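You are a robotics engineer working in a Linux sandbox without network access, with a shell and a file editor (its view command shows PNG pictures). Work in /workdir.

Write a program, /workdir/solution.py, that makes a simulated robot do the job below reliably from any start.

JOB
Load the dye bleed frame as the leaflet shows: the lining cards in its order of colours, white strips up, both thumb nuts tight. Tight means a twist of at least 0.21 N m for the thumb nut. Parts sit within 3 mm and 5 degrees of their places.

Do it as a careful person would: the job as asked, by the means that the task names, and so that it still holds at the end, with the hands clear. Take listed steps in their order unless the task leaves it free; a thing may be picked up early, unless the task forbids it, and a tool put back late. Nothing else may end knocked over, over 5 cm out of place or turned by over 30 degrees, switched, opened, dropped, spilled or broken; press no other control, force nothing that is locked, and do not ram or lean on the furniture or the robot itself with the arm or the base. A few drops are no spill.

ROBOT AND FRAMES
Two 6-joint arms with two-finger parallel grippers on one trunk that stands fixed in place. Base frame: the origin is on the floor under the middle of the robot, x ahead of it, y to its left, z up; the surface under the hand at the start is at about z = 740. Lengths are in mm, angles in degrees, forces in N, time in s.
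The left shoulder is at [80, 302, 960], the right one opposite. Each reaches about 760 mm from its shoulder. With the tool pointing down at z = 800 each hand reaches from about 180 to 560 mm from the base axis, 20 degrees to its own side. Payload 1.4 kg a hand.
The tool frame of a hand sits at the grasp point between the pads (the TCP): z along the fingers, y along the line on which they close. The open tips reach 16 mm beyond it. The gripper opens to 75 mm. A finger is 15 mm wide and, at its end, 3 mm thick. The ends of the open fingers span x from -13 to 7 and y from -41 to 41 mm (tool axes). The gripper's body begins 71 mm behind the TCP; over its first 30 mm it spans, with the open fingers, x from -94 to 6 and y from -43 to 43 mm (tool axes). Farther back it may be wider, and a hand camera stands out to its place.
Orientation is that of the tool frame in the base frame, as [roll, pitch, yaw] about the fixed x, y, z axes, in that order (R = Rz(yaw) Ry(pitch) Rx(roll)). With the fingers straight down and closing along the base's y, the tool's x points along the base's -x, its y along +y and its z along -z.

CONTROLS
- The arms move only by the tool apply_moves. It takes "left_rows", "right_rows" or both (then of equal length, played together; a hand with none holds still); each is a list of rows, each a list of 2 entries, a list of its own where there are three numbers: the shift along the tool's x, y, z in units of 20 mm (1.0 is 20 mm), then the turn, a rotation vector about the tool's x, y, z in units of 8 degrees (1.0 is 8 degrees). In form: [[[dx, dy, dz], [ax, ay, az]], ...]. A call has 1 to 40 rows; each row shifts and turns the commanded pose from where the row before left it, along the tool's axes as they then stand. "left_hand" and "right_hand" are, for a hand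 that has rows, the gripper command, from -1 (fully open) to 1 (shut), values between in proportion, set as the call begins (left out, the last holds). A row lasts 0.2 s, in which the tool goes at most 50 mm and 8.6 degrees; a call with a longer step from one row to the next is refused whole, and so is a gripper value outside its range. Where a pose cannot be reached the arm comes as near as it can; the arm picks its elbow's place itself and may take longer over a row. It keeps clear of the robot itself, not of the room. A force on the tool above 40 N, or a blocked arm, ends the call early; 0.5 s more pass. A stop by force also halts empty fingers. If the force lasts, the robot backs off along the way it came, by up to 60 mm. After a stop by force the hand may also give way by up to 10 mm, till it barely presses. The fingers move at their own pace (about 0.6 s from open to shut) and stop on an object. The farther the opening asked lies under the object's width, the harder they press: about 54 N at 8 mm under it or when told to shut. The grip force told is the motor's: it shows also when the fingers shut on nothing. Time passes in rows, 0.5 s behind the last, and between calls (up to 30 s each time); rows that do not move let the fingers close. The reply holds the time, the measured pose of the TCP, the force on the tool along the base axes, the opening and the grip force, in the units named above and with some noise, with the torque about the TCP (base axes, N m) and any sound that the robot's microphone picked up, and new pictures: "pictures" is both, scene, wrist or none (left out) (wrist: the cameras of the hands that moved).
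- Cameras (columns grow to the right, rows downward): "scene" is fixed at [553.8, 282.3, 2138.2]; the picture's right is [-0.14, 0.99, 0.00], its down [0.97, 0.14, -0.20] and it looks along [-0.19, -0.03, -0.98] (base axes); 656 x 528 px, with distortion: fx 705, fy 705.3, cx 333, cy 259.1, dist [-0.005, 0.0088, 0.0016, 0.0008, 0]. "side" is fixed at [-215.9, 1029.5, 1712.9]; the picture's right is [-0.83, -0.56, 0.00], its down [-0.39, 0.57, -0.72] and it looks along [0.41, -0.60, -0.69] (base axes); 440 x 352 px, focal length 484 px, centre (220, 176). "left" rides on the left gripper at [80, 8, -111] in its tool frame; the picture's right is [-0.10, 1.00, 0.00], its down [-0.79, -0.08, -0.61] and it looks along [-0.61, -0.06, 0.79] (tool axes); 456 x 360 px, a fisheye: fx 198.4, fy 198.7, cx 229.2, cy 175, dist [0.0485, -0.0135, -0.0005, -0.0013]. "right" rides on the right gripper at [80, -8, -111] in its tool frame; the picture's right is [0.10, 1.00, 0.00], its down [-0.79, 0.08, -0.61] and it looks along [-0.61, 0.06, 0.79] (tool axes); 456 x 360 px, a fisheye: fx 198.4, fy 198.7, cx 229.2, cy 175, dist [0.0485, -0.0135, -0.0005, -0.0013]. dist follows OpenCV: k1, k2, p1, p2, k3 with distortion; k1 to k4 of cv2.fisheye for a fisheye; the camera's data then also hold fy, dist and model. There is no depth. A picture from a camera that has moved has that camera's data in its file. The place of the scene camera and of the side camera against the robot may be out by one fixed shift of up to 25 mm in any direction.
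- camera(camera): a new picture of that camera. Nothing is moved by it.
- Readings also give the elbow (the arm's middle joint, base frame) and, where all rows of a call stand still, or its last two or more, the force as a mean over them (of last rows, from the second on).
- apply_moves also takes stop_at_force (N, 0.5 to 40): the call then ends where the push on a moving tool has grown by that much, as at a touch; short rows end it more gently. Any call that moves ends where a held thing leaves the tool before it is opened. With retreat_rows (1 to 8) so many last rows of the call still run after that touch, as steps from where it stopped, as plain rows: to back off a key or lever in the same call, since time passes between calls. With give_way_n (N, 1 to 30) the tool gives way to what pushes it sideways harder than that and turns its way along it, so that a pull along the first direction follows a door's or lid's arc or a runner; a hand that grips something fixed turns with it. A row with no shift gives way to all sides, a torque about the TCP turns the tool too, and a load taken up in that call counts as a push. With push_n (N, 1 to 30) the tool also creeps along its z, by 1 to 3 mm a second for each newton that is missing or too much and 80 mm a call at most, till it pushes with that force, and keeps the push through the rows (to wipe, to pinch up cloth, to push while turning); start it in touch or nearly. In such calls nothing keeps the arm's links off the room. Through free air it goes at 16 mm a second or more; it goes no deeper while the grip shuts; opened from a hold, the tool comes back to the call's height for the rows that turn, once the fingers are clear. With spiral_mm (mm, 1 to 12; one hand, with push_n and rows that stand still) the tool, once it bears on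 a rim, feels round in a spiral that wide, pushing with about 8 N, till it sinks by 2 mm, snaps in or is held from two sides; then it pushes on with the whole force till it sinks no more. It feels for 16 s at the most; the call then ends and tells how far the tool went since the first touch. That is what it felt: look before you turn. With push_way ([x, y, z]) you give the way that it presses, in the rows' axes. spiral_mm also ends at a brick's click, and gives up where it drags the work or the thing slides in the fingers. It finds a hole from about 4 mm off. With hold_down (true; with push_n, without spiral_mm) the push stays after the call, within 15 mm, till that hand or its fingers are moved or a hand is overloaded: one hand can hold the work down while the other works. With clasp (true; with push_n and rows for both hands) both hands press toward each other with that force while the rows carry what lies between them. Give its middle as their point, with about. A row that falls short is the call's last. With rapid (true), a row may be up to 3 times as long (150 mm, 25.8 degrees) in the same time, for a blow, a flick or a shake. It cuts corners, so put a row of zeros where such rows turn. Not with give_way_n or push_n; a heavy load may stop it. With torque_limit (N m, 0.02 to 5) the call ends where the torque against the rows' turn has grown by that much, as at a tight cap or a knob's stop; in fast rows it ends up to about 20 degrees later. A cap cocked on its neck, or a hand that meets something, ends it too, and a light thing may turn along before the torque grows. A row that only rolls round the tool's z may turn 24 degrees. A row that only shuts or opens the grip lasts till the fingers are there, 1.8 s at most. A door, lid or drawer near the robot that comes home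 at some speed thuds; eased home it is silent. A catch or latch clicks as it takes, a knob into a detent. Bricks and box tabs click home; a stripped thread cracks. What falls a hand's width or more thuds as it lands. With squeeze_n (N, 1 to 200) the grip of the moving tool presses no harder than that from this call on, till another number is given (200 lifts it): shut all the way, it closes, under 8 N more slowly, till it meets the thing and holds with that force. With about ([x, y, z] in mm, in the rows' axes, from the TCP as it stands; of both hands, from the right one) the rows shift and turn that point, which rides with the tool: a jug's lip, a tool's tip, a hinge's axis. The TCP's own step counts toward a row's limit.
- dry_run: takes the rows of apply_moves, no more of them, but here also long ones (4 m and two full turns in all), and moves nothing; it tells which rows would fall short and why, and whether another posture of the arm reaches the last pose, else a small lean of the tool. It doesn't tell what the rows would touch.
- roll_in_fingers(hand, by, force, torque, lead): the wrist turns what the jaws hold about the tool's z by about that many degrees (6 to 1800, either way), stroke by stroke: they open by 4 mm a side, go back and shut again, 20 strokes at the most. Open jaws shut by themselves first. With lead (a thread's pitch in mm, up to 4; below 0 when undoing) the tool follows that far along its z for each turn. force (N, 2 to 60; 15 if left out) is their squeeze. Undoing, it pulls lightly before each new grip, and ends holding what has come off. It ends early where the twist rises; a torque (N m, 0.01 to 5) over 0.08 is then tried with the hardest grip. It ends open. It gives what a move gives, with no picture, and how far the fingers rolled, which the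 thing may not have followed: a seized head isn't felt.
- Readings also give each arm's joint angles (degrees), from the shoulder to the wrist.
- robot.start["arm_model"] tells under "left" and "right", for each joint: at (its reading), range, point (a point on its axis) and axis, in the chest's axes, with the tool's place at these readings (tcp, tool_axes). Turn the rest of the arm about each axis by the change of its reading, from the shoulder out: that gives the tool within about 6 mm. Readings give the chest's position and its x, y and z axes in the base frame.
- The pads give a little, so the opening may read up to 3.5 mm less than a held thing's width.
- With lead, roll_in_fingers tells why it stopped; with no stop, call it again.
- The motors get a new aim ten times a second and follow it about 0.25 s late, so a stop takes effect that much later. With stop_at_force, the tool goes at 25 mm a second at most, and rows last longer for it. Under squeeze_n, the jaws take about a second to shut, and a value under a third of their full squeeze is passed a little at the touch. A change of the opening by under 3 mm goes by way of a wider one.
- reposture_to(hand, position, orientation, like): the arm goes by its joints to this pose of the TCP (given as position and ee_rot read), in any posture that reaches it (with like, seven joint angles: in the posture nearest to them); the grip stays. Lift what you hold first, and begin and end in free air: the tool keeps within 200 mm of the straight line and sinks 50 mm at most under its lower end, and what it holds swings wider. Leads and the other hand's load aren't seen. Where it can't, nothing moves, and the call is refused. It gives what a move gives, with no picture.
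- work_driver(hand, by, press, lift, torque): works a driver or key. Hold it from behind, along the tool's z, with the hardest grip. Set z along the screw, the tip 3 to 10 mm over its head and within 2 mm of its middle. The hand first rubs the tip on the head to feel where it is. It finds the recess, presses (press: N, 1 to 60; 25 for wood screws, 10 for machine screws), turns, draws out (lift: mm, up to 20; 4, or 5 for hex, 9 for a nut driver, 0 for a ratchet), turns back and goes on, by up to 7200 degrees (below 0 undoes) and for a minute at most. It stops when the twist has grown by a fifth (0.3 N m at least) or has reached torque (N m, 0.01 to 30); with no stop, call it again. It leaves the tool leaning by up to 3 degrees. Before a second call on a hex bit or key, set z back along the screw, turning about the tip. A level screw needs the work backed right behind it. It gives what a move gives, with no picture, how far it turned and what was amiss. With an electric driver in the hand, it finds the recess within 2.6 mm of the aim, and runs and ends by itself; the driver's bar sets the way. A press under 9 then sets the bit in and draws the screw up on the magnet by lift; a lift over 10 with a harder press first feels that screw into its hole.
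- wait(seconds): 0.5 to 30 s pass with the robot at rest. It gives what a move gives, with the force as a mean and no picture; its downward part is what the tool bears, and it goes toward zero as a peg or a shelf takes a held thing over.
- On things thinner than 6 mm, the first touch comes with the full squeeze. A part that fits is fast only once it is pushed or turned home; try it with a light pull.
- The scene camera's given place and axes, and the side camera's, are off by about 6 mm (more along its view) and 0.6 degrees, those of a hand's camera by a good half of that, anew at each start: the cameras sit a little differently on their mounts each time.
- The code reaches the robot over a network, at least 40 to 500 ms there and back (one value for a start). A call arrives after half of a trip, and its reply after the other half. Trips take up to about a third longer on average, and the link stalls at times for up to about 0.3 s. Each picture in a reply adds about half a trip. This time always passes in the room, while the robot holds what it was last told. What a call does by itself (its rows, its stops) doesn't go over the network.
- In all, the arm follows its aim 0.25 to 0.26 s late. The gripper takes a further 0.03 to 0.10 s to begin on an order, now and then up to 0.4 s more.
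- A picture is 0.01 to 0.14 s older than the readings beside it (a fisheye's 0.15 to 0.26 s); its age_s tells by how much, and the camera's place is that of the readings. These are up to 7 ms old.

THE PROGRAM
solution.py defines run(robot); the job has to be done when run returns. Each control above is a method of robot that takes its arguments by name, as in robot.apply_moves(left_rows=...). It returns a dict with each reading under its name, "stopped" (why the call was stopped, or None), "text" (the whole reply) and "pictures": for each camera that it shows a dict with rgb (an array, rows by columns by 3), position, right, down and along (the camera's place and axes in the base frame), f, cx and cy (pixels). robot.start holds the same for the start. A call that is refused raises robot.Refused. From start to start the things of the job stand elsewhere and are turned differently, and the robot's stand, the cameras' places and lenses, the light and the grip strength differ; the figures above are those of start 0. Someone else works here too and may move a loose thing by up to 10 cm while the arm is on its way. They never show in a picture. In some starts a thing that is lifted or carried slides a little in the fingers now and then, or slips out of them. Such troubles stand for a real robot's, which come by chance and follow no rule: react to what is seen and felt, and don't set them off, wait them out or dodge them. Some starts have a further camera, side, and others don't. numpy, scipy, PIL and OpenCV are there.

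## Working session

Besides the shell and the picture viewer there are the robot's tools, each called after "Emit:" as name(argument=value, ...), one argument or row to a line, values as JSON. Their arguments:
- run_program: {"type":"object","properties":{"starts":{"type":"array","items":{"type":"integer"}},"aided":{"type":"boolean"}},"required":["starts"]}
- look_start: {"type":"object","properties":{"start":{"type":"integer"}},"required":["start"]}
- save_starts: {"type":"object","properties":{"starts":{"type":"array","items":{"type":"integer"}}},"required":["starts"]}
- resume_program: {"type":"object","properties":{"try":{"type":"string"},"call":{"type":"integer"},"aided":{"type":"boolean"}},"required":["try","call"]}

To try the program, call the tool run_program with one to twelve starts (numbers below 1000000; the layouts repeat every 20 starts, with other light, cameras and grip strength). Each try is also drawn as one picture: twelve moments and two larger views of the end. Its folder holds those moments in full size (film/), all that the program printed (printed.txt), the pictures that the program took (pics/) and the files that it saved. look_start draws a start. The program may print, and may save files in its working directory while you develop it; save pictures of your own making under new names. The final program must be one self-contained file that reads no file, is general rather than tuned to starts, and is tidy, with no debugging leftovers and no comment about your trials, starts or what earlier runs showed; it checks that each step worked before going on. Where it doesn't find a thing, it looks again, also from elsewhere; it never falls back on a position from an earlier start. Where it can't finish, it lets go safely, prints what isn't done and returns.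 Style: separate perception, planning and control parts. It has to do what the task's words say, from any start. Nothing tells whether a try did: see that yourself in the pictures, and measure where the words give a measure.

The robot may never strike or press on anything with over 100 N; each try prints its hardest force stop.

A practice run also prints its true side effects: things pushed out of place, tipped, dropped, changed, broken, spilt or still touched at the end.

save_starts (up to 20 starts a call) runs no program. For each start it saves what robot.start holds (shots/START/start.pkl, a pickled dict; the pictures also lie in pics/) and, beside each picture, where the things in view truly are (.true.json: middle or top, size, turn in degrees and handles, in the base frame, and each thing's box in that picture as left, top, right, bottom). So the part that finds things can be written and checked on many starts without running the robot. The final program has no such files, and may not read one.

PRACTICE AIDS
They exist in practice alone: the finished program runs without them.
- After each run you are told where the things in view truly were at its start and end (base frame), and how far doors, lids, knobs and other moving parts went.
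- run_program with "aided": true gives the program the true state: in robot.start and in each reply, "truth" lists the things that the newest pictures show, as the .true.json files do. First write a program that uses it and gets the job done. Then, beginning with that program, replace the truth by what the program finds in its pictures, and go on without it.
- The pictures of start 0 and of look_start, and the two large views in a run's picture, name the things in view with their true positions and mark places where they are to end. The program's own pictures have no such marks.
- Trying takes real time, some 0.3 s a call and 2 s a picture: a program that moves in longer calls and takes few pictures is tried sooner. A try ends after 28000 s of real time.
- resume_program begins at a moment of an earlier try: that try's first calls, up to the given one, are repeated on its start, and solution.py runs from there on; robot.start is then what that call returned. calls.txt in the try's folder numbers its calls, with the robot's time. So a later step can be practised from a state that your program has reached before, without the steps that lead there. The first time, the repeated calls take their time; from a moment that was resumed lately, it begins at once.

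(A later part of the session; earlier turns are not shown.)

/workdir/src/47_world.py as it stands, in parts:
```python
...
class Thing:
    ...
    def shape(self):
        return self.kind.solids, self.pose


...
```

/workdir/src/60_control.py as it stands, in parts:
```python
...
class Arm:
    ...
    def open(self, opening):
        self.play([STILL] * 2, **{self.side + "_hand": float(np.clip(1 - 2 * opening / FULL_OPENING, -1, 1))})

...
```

View /workdir/tmp/a.png

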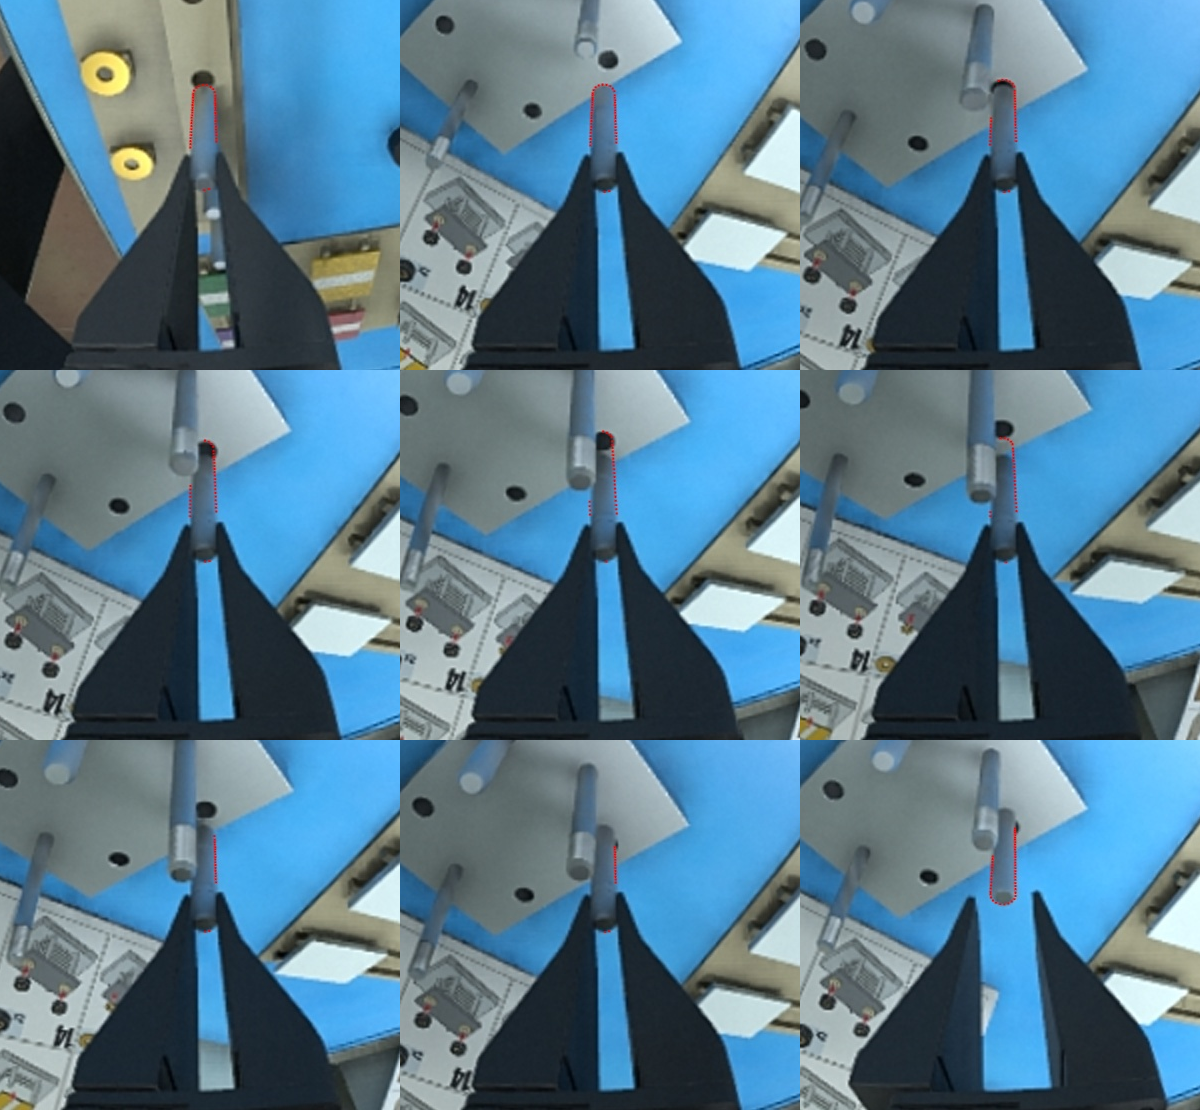

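```bash
cd /workdir && grep -n "FILL" runs/017_start10/out.txt | head -8; awk '/FILL 4/{p=1} p' runs/017_start10/out.txt | cut -c1-170 | head -120
```

```text
20:  80.6 #24 === FILL 0 pin
84: 198.5 #92 === FILL 1 pin
109: 262.4 #130 === FILL 2 pin
134: 311.6 #162 === FILL 3 pin
156: 356.7 #188 === FILL 4 plate
169: 396.4 #209 === FILL 4 plate
175: 419.5 #217 === FILL 4 plate
188: 466.0 #238 === FILL 4 plate
 356.7 #188 === FILL 4 plate
 356.7 #188 pick left plate [308.92 526.2  752.  ]
 363.6 #191     level plate [-0.08 -3.2  -1.07  0.41 -0.39 -0.07] sup 0.99 n 153 z 10.9 v094
 366.4 #193     level plate [-1.68 -1.16 -0.79  0.3  -0.31 -0.47] sup 0.89 n 137 z 11.2 v095
 369.2 #195     settle True [ 0.16  0.46 -0.86 -0.07  0.8   0.03]
 373.7 #197   shut 57.0 tips [ 8.26  8.35 11.72 11.8 ] [-0.1 -0.3  0.5]
 376.6 #199     held plate [ 12.22  -1.51   0.93  -0.26 -35.84  -0.11] sup 0.66 n 76 z 35.0 v096
 376.6 #199 !!! TROUBLE the plate cannot be put in as it is held
 379.7 #200 put down left 25
 383.5 #202     held plate [-5.84 -1.6  -7.96  0.29 30.23 -0.17] sup 0.70 n 97 z 19.6 v097
 388.4 #204     settle True [1.17 0.92 0.9  0.03 0.17 0.2 ]
 390.0 #205   let go at [ 328.84 -119.91    9.59    1.17    0.65  -51.15] [-1.2 -1.2  1.6]
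 396.4 #208 survey [('base', 470, 225, 0), ('tray', 437, -38, 0), ('tray', 415, 573, 0), ('pin t', 285, 206, 0), ('red c', 438, -94, 12), ('green', 333, 11, 12), ('yello'
 396.4 #209 === FILL 4 plate
 396.4 #209 pick left plate [301.84 531.58 744.  ]
 411.2 #212     level plate [-3.78 -6.02  6.59  0.32 -0.55 -0.7 ] sup 0.93 n 144 z 10.6 v099
 413.8 #214     level plate [ 4.36  1.74  0.02  0.19 -0.05 -0.68] sup 0.47 n 55 z 4.0 v100
 413.8 #214 !!! TROUBLE the plate is not where it was
 419.5 #216 survey [('base', 470, 225, 0), ('tray', 437, -38, 0), ('tray', 415, 573, 0), ('pin t', 285, 206, 0), ('red c', 438, -94, 12), ('green', 333, 11, 12), ('yello'
 419.5 #217 === FILL 4 plate
 419.5 #217 pick left plate [301.85 531.6  744.  ]
 433.1 #219     level plate [-4.13 -5.84  6.53  0.33 -0.53 -0.73] sup 0.97 n 149 z 10.5 v102
 435.8 #221     level plate [-3.9  -0.02  6.67 -0.    0.25 -0.35] sup 0.67 n 104 z 10.7 v103
 438.7 #223     settle True [ 0.21 -0.21 -0.73 -0.3   0.52 -0.36]
 443.1 #225   shut 57.0 tips [ 6.56  5.84 10.01  9.29] [-1.7 -1.3  2.2]
 445.9 #227     held plate [ 10.44  -1.44   4.58   1.07 -27.51   0.36] sup 0.43 n 47 z 38.1 v104
 445.9 #227 !!! TROUBLE the plate cannot be put in as it is held
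 448.9 #228 put down left 25
 452.1 #230     held plate [-7.6   1.28  0.31 -0.46 27.51 -0.34] sup 0.97 n 105 z 31.4 v105
 458.1 #233     settle True [-0.6   0.26  0.54 -0.49  0.57  0.21]
 459.7 #234   let go at [ 327.46 -127.66   12.1    -0.04   -0.09  -51.36] [-0.5 -1.2  2.1]
 466.0 #237 survey [('base', 470, 225, 0), ('tray', 437, -38, 0), ('tray', 414, 573, 0), ('pin t', 285, 206, 0), ('red c', 438, -94, 12), ('green', 333, 11, 12), ('yello'
 466.0 #238 === FILL 4 plate
 466.0 #238 pick left plate [309.72 541.79 752.  ]
 480.3 #241     level plate [-1.73 -4.77 -1.29  0.39 -0.35 -0.61] sup 1.00 n 155 z 10.7 v107
 483.1 #243     level plate [ 0.07  0.29 -0.89  0.23 -0.4  -0.16] sup 0.97 n 149 z 11.1 v108
 487.0 #246     settle True [-0.38 -0.71 -0.23 -0.25  1.01  0.11]
 491.4 #248   shut 57.0 tips [ 8.42  8.7  11.93 12.21] [-1.8 -1.9  0.3]
 494.3 #250     held plate [-0.21 -0.11  1.37  0.49  0.35 -0.03] sup 0.57 n 64 z 37.4 v109
 503.2 #252     held plate [ 0.66 -0.04 -0.45  0.39 -0.19  0.15] sup 0.87 n 99 z 103.6 v110
 503.2 #252     level base [-1.31  0.52 -0.52  0.56  0.25 -0.56] sup 0.81 n 151 z -0.5 v111
 503.2 #252  enter 86.0 tilt 0 drop 10.8 lean 20
 505.9 #254     held plate [ 0.13 -0.14 -0.14 -0.29  0.01 -0.21] sup 0.88 n 99 z 87.6 v112
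 505.9 #254     level base [ 1.24 -0.89 -0.06  0.25  0.22  0.23] sup 0.91 n 188 z -0.1 v113
 509.8 #257     settle True [ 0.08  0.43  1.13 -0.3  -0.27  0.13]
 510.8 #258     held plate [-0.06  0.02  0.09  0.04 -0.   -0.1 ] sup 0.87 n 97 z 87.9 v114
 510.8 #258     level base [-0.91  0.6  -0.09  0.63  0.11 -0.1 ] sup 0.86 n 149 z -0.1 v115
 512.2 #259     settle True [ 0.11 -0.16  0.92 -0.41  0.25 -0.17]
 513.2 #260     held plate [ 0.07  0.04 -0.04  0.07 -0.03  0.11] sup 0.87 n 98 z 88.0 v116
 513.2 #260     level base [ 0.11 -0.21 -0.03  0.55  0.21  0.07] sup 0.85 n 150 z -0.0 v117
 516.6 #262   excess -7.2 [-0.66  0.45 60.52] [-0.4 -0.5  0.5]
 517.6 #263     held plate [-0.04  0.    0.03  0.11  0.    0.1 ] sup 0.84 n 86 z 78.5 v118
 517.6 #263     level base [ 0.79 -0.51 -0.27  0.51  0.2  -0.  ] sup 0.83 n 166 z -0.3 v119
 517.6 #263   excess -7.0 [-0.86  0.47 60.78] [ 1.1 -0.1  1.4]
 517.6 #263  enter 64.0 tilt 0 drop 10.8 lean 20
 520.3 #265     held plate [ 0.04 -0.05 -0.06 -0.19  0.   -0.12] sup 0.85 n 83 z 69.0 v120
 520.3 #265     level base [ 0.1  -0.25 -0.33  0.53  0.05  0.02] sup 0.79 n 151 z -0.3 v121
 532.6 #275     settle False [ 0.9   0.79 -1.82 -0.68  0.32  0.5 ]
 533.6 #276     held plate [-0.05 -0.   -0.   -0.12  0.24 -0.06] sup 0.85 n 85 z 68.5 v122
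 533.6 #276     level base [-0.39  1.05 -0.51  0.01  0.01 -0.2 ] sup 0.74 n 142 z -0.5 v123
 539.8 #281     settle True [-0.26  0.37  0.7  -0.12 -0.71 -0.77]
 540.8 #282     held plate [-0.01  0.03 -0.01 -0.06 -0.   -0.01] sup 0.82 n 79 z 65.9 v124
 540.8 #282     level base [-0.15  0.12  0.36 -0.03  0.15  0.05] sup 0.77 n 148 z 0.4 v125
 544.1 #284   excess -7.4 [-0.95 -0.12 38.43] [ 4.2 -0.8 -1.1]
 545.1 #285     held plate [ 0.04 -0.12 -0.09 -0.02  0.06 -0.01] sup 0.78 n 73 z 56.6 v126
 545.1 #285     level base [-0.04  0.01  0.79 -0.02  0.3  -0.07] sup 0.84 n 166 z 0.8 v127
 545.1 #285   excess -8.0 [-1.24  0.4  37.8 ] [ 2.9 -0.2 -0.9]
 548.1 #286   let go at [  -0.02   -0.09   28.61   -0.51   -0.01 -179.95] [-0.4 -0.4  1.2]
 553.6 #289     level base [-0.67 -0.32  0.35 -0.08  0.29  0.1 ] sup 0.85 n 255 z 0.4 v128
 553.6 #289     seated plate [-0.55  0.34 -1.76  0.45  0.05  0.03] sup 1.00 n 121 z 16.6 v129
 553.6 #289 === FILL 5 red card
 553.6 #289 pick left red card [438.96 -94.68 752.  ]
 560.9 #292     level red card [ 0.34  0.11  3.33  0.31  0.22 -1.17] sup 0.80 n 185 z 15.3 v130
 563.7 #294     level red card [-0.95 -0.48  0.98  0.01  1.55  0.59] sup 0.73 n 163 z 13.0 v131
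 566.6 #296     settle True [-0.84  0.39  0.26  0.02  0.87 -0.24]
 572.3 #298   shut 56.8 tips [ 8.15  7.55 11.65 11.05] [-2.6  3.   0.1]
 575.4 #300     held red card [-1.28 -0.21  2.17 -0.54 -0.38 -0.52] sup 0.88 n 137 z 37.6 v132
 580.7 #302     held red card [-0.15 -0.02 -0.03 -0.13  0.02  0.02] sup 0.85 n 133 z 104.7 v133
 580.7 #302     level base [ 1.49 -1.29 -0.33  0.11  0.12  0.23] sup 0.94 n 196 z -0.3 v134
 580.7 #302  enter 86.0 tilt 0 drop 12.4 lean 19
 583.8 #304     held red card [-0.29  0.1   0.19 -0.05  0.08 -0.  ] sup 0.89 n 139 z 89.2 v135
 583.8 #304     level base [-0.45  0.33 -0.4   0.08  0.29 -0.03] sup 0.93 n 156 z -0.4 v136
 586.4 #306     settle True [-0.42 -0.02 -1.   -0.53  0.69 -0.24]
 587.5 #307     held red card [ 0.31  0.01 -1.94  0.48 -4.2   0.32] sup 0.90 n 142 z 87.5 v137
 587.5 #307     level base [-0.26  0.65 -0.4   0.04  0.13  0.03] sup 0.95 n 155 z -0.4 v138
 595.1 #313     settle True [-0.13  0.3  -0.2   0.57  1.29 -0.63]
 596.2 #314     held red card [-0.11  0.09  0.15  0.23  0.06  0.14] sup 0.88 n 141 z 88.9 v139
 596.2 #314     level base [-0.37 -0.03 -0.09 -0.05  0.14 -0.04] sup 0.97 n 159 z -0.1 v140
 599.4 #316   excess -8.5 [ 1.25  0.93 53.49] [-1.9  0.6 -0.7]
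 600.4 #317     held red card [ 0.19 -0.11 -0.16 -0.02 -0.11 -0.03] sup 0.87 n 129 z 77.2 v141
 600.4 #317     level base [-0.11  0.71 -0.29  0.07  0.22 -0.18] sup 0.96 n 180 z -0.3 v142
 600.4 #317   excess -8.5 [ 0.93  0.49 53.53] [-2.9  1.3 -0.4]
 600.4 #317  enter 64.0 tilt 0 drop 12.4 lean 15
 602.9 #319     held red card [ 0.25 -0.02 -0.2  -0.2  -0.24 -0.1 ] sup 0.83 n 125 z 64.8 v143
 602.9 #319     level base [ 0.5  -0.1  -0.42  0.12  0.06 -0.01] sup 0.85 n 168 z -0.4 v144
 606.7 #322     settle True [ 0.06 -0.58  1.42  0.42  0.46 -0.33]
 607.7 #323     held red card [ 0.01 -0.01 -0.03 -0.05 -0.    0.01] sup 0.84 n 127 z 65.1 v145
 607.7 #323     level base [-0.28 -0.34  0.14 -0.02  0.08  0.07] sup 0.85 n 165 z 0.1 v146
 611.0 #325   excess -5.5 [-0.98 -0.29 34.22] [ 0.1 -0.5  1.3]
 612.1 #326     held red card [-0.15 -0.    0.17 -0.05  0.14 -0.07] sup 0.86 n 128 z 58.4 v147
 612.1 #326     level base [ 0.42  0.53 -0.4  -0.07 -0.21 -0.11] sup 0.81 n 167 z -0.4 v148
 612.1 #326   excess -4.8 [-0.87 -0.79 34.83] [ 0.  -0.2 -0.1]
 614.7 #327   let go at [   0.44    0.45   38.75    0.45   -0.23 -179.71] [-3.2  1.5  2.8]
 619.8 #330     level base [-0.59 -1.09  0.5   0.04  0.28  0.04] sup 0.90 n 276 z 0.5 v149
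 619.8 #330     seated red card [-1.23  1.79 -2.87 -1.41  1.4   1.85] sup 0.78 n 98 z 21.6 v150
 619.8 #330 === FILL 6 plate
 619.8 #330 pick left plate [410.09 519.33 752.  ]
 628.2 #333     level plate [ 0.11 -2.74 -1.67  0.34 -0.54 -0.17] sup 1.00 n 155 z 10.3 v151
 631.1 #335     level plate [-2.19 -0.56 -0.9   0.08 -0.26 -0.35] sup 0.89 n 137 z 11.1 v152
 633.9 #337     settle True [-0.23 -0.81  0.83 -0.24  0.64  0.01]
 639.9 #340   shut 57.0 tips [ 9.28  9.74 12.85 13.31] [ 2.   1.1 -0.1]
 642.8 #342     held plate [ 12.91  -1.51   1.15  -0.18 -36.46  -0.07] sup 0.64 n 75 z 35.2 v153
 642.8 #342 !!! TROUBLE the plate cannot be put in as it is held
 645.8 #343 put down left 25
 649.2 #345     held plate [-5.92 -1.5  -7.25 -0.02 30.56 -0.22] sup 0.67 n 93 z 19.9 v154
 654.2 #347     settle True [ 0.43 -0.09  0.66 -0.47  0.52  0.13]
 655.8 #348   let go at [ 330.65 -122.9     9.61    0.21    0.05  -51.06] [-1.4 -0.7  1. ]
 662.0 #351 survey [('base', 470, 225, 0), ('tray', 436, -38, 0), ('tray', 414, 570, 0), ('pin t', 285, 206, 0), ('green', 333, 11, 12), ('yello', 434, 15, 12), ('purpl',
 662.0 #352 === FILL 6 plate
 662.0 #352 pick left plate [302.64 532.42 744.  ]
```

```bash
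cd /workdir && cat > dev/v.py <<'E'
import cv2,glob,numpy as np,sys,os
# v.py RUN x0,y0,x1,y1 scale cols n n n
run=sys.argv[1];box=eval(sys.argv[2]);s=float(sys.argv[3]);cols=int(sys.argv[4]);ims=[]
for n in sys.argv[5:]:
    f=sorted(glob.glob(f'/workdir/runs/{run}/v{int(n):03d}*'))[0];im=cv2.imread(f)
    if box: im=im[box[1]:box[3],box[0]:box[2]]
    im=cv2.resize(im,None,fx=s,fy=s,interpolation=cv2.INTER_AREA);cv2.putText(im,os.path.basename(f)[1:-4],(4,14),0,.45,(0,255,255),1);ims.append(im)
H=max(i.shape[0] for i in ims);W=max(i.shape[1] for i in ims)
ims=[cv2.copyMakeBorder(i,0,H-i.shape[0],0,W-i.shape[1],0) for i in ims]
while len(ims)%cols: ims.append(ims[0]*0)
if os.path.exists('/workdir/tmp/a.png'): os.remove('/workdir/tmp/a.png')
cv2.imwrite('/workdir/tmp/a.png',np.vstack([np.hstack(ims[i:i+cols]) for i in range(0,len(ims),cols)]))
E
python3 dev/v.py 017_start10 250,120,650,480 1 3 96 97 104 109 112 135 137 146 150
```

```text
(no output)
```

View /workdir/tmp/a.png

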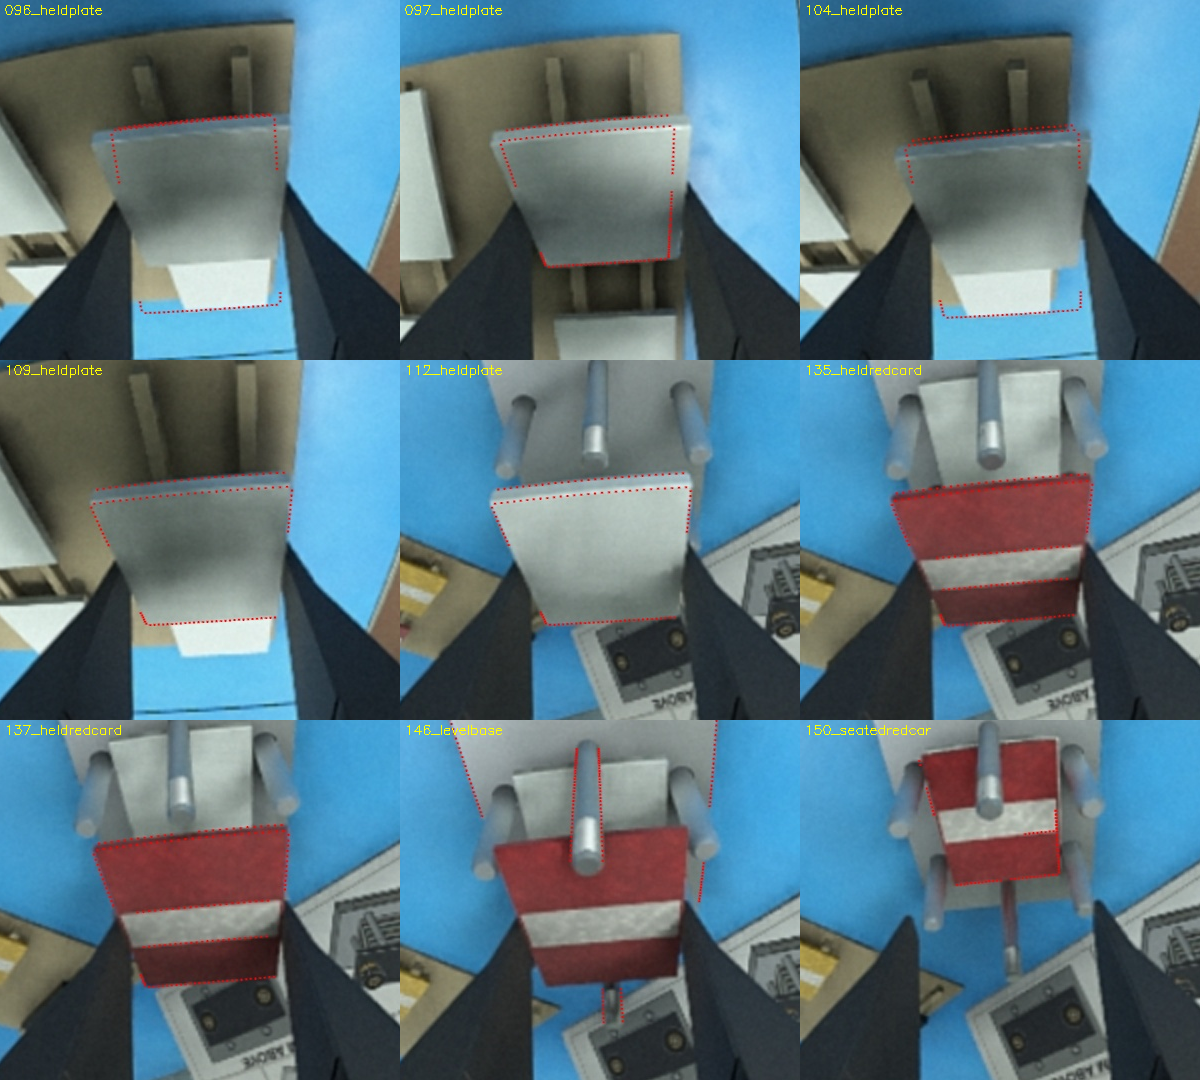

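```bash
cd /workdir && python3 -c "
import json;d=json.load(open('shots/0/pics/'+[f for f in __import__('os').listdir('shots/0/pics') if 'scene' in f and 'true' in f][0]));print(d.keys());[print(t) for t in d['things'][:3]];print([ (k,v) for k,v in d.items() if k!='things']);print([t['name'] for t in d['things']])"; ls runs/017_start10 | head -20; ls runs/017_start10/pics | head; du -sh runs; df -h . | tail -1
```

```text
dict_keys(['time_s', 'things'])
{'name': 'frame base', 'centre': [488.0, 318.0, 783.0], 'size': [130.0, 96.0, 86.0], 'yaw': -13.0, 'tilt': 0, 'foot_top_z': [740.0, 826.0], 'box': [317, 334, 388, 415]}
{'name': 'red lining card', 'centre': [415.0, -114.0, 753.0], 'size': [75.0, 57.0, 3.0], 'yaw': -87.0, 'tilt': 0, 'foot_top_z': [752.0, 755.0], 'box': [120, 290, 162, 322]}
{'name': 'acrylic plate', 'centre': [337.0, 470.0, 755.0], 'size': [76.0, 58.0, 6.0], 'yaw': -69.0, 'tilt': 0, 'foot_top_z': [752.0, 758.0], 'box': [418, 291, 462, 327]}
[('time_s', 0.0)]
['frame base', 'red lining card', 'acrylic plate', 'green lining card', 'acrylic plate', 'yellow lining card', 'acrylic plate', 'acrylic plate', 'purple lining card', 'guide pin', 'guide pin', 'guide pin', 'acrylic plate', 'guide pin', 'brass washer', 'brass washer']
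calls.txt
film
film.png
out.txt
pics
printed.txt
snap00.pkl
snap01.pkl
snap02.pkl
snap03.pkl
snap04.pkl
snap05.pkl
snap06.pkl
solution.py
v001_survey.jpg
v002_sight.jpg
v003_sight.jpg
v004_sight.jpg
v005_sight.jpg
v006_sight.jpg
000_left.json
000_left.png
000_right.json
000_right.png
000_scene.json
000_scene.png
000_side.json
000_side.png
007_scene.json
007_scene.png
488M	runs
/dev/vda        252G  2.1G   80G   3% /
```

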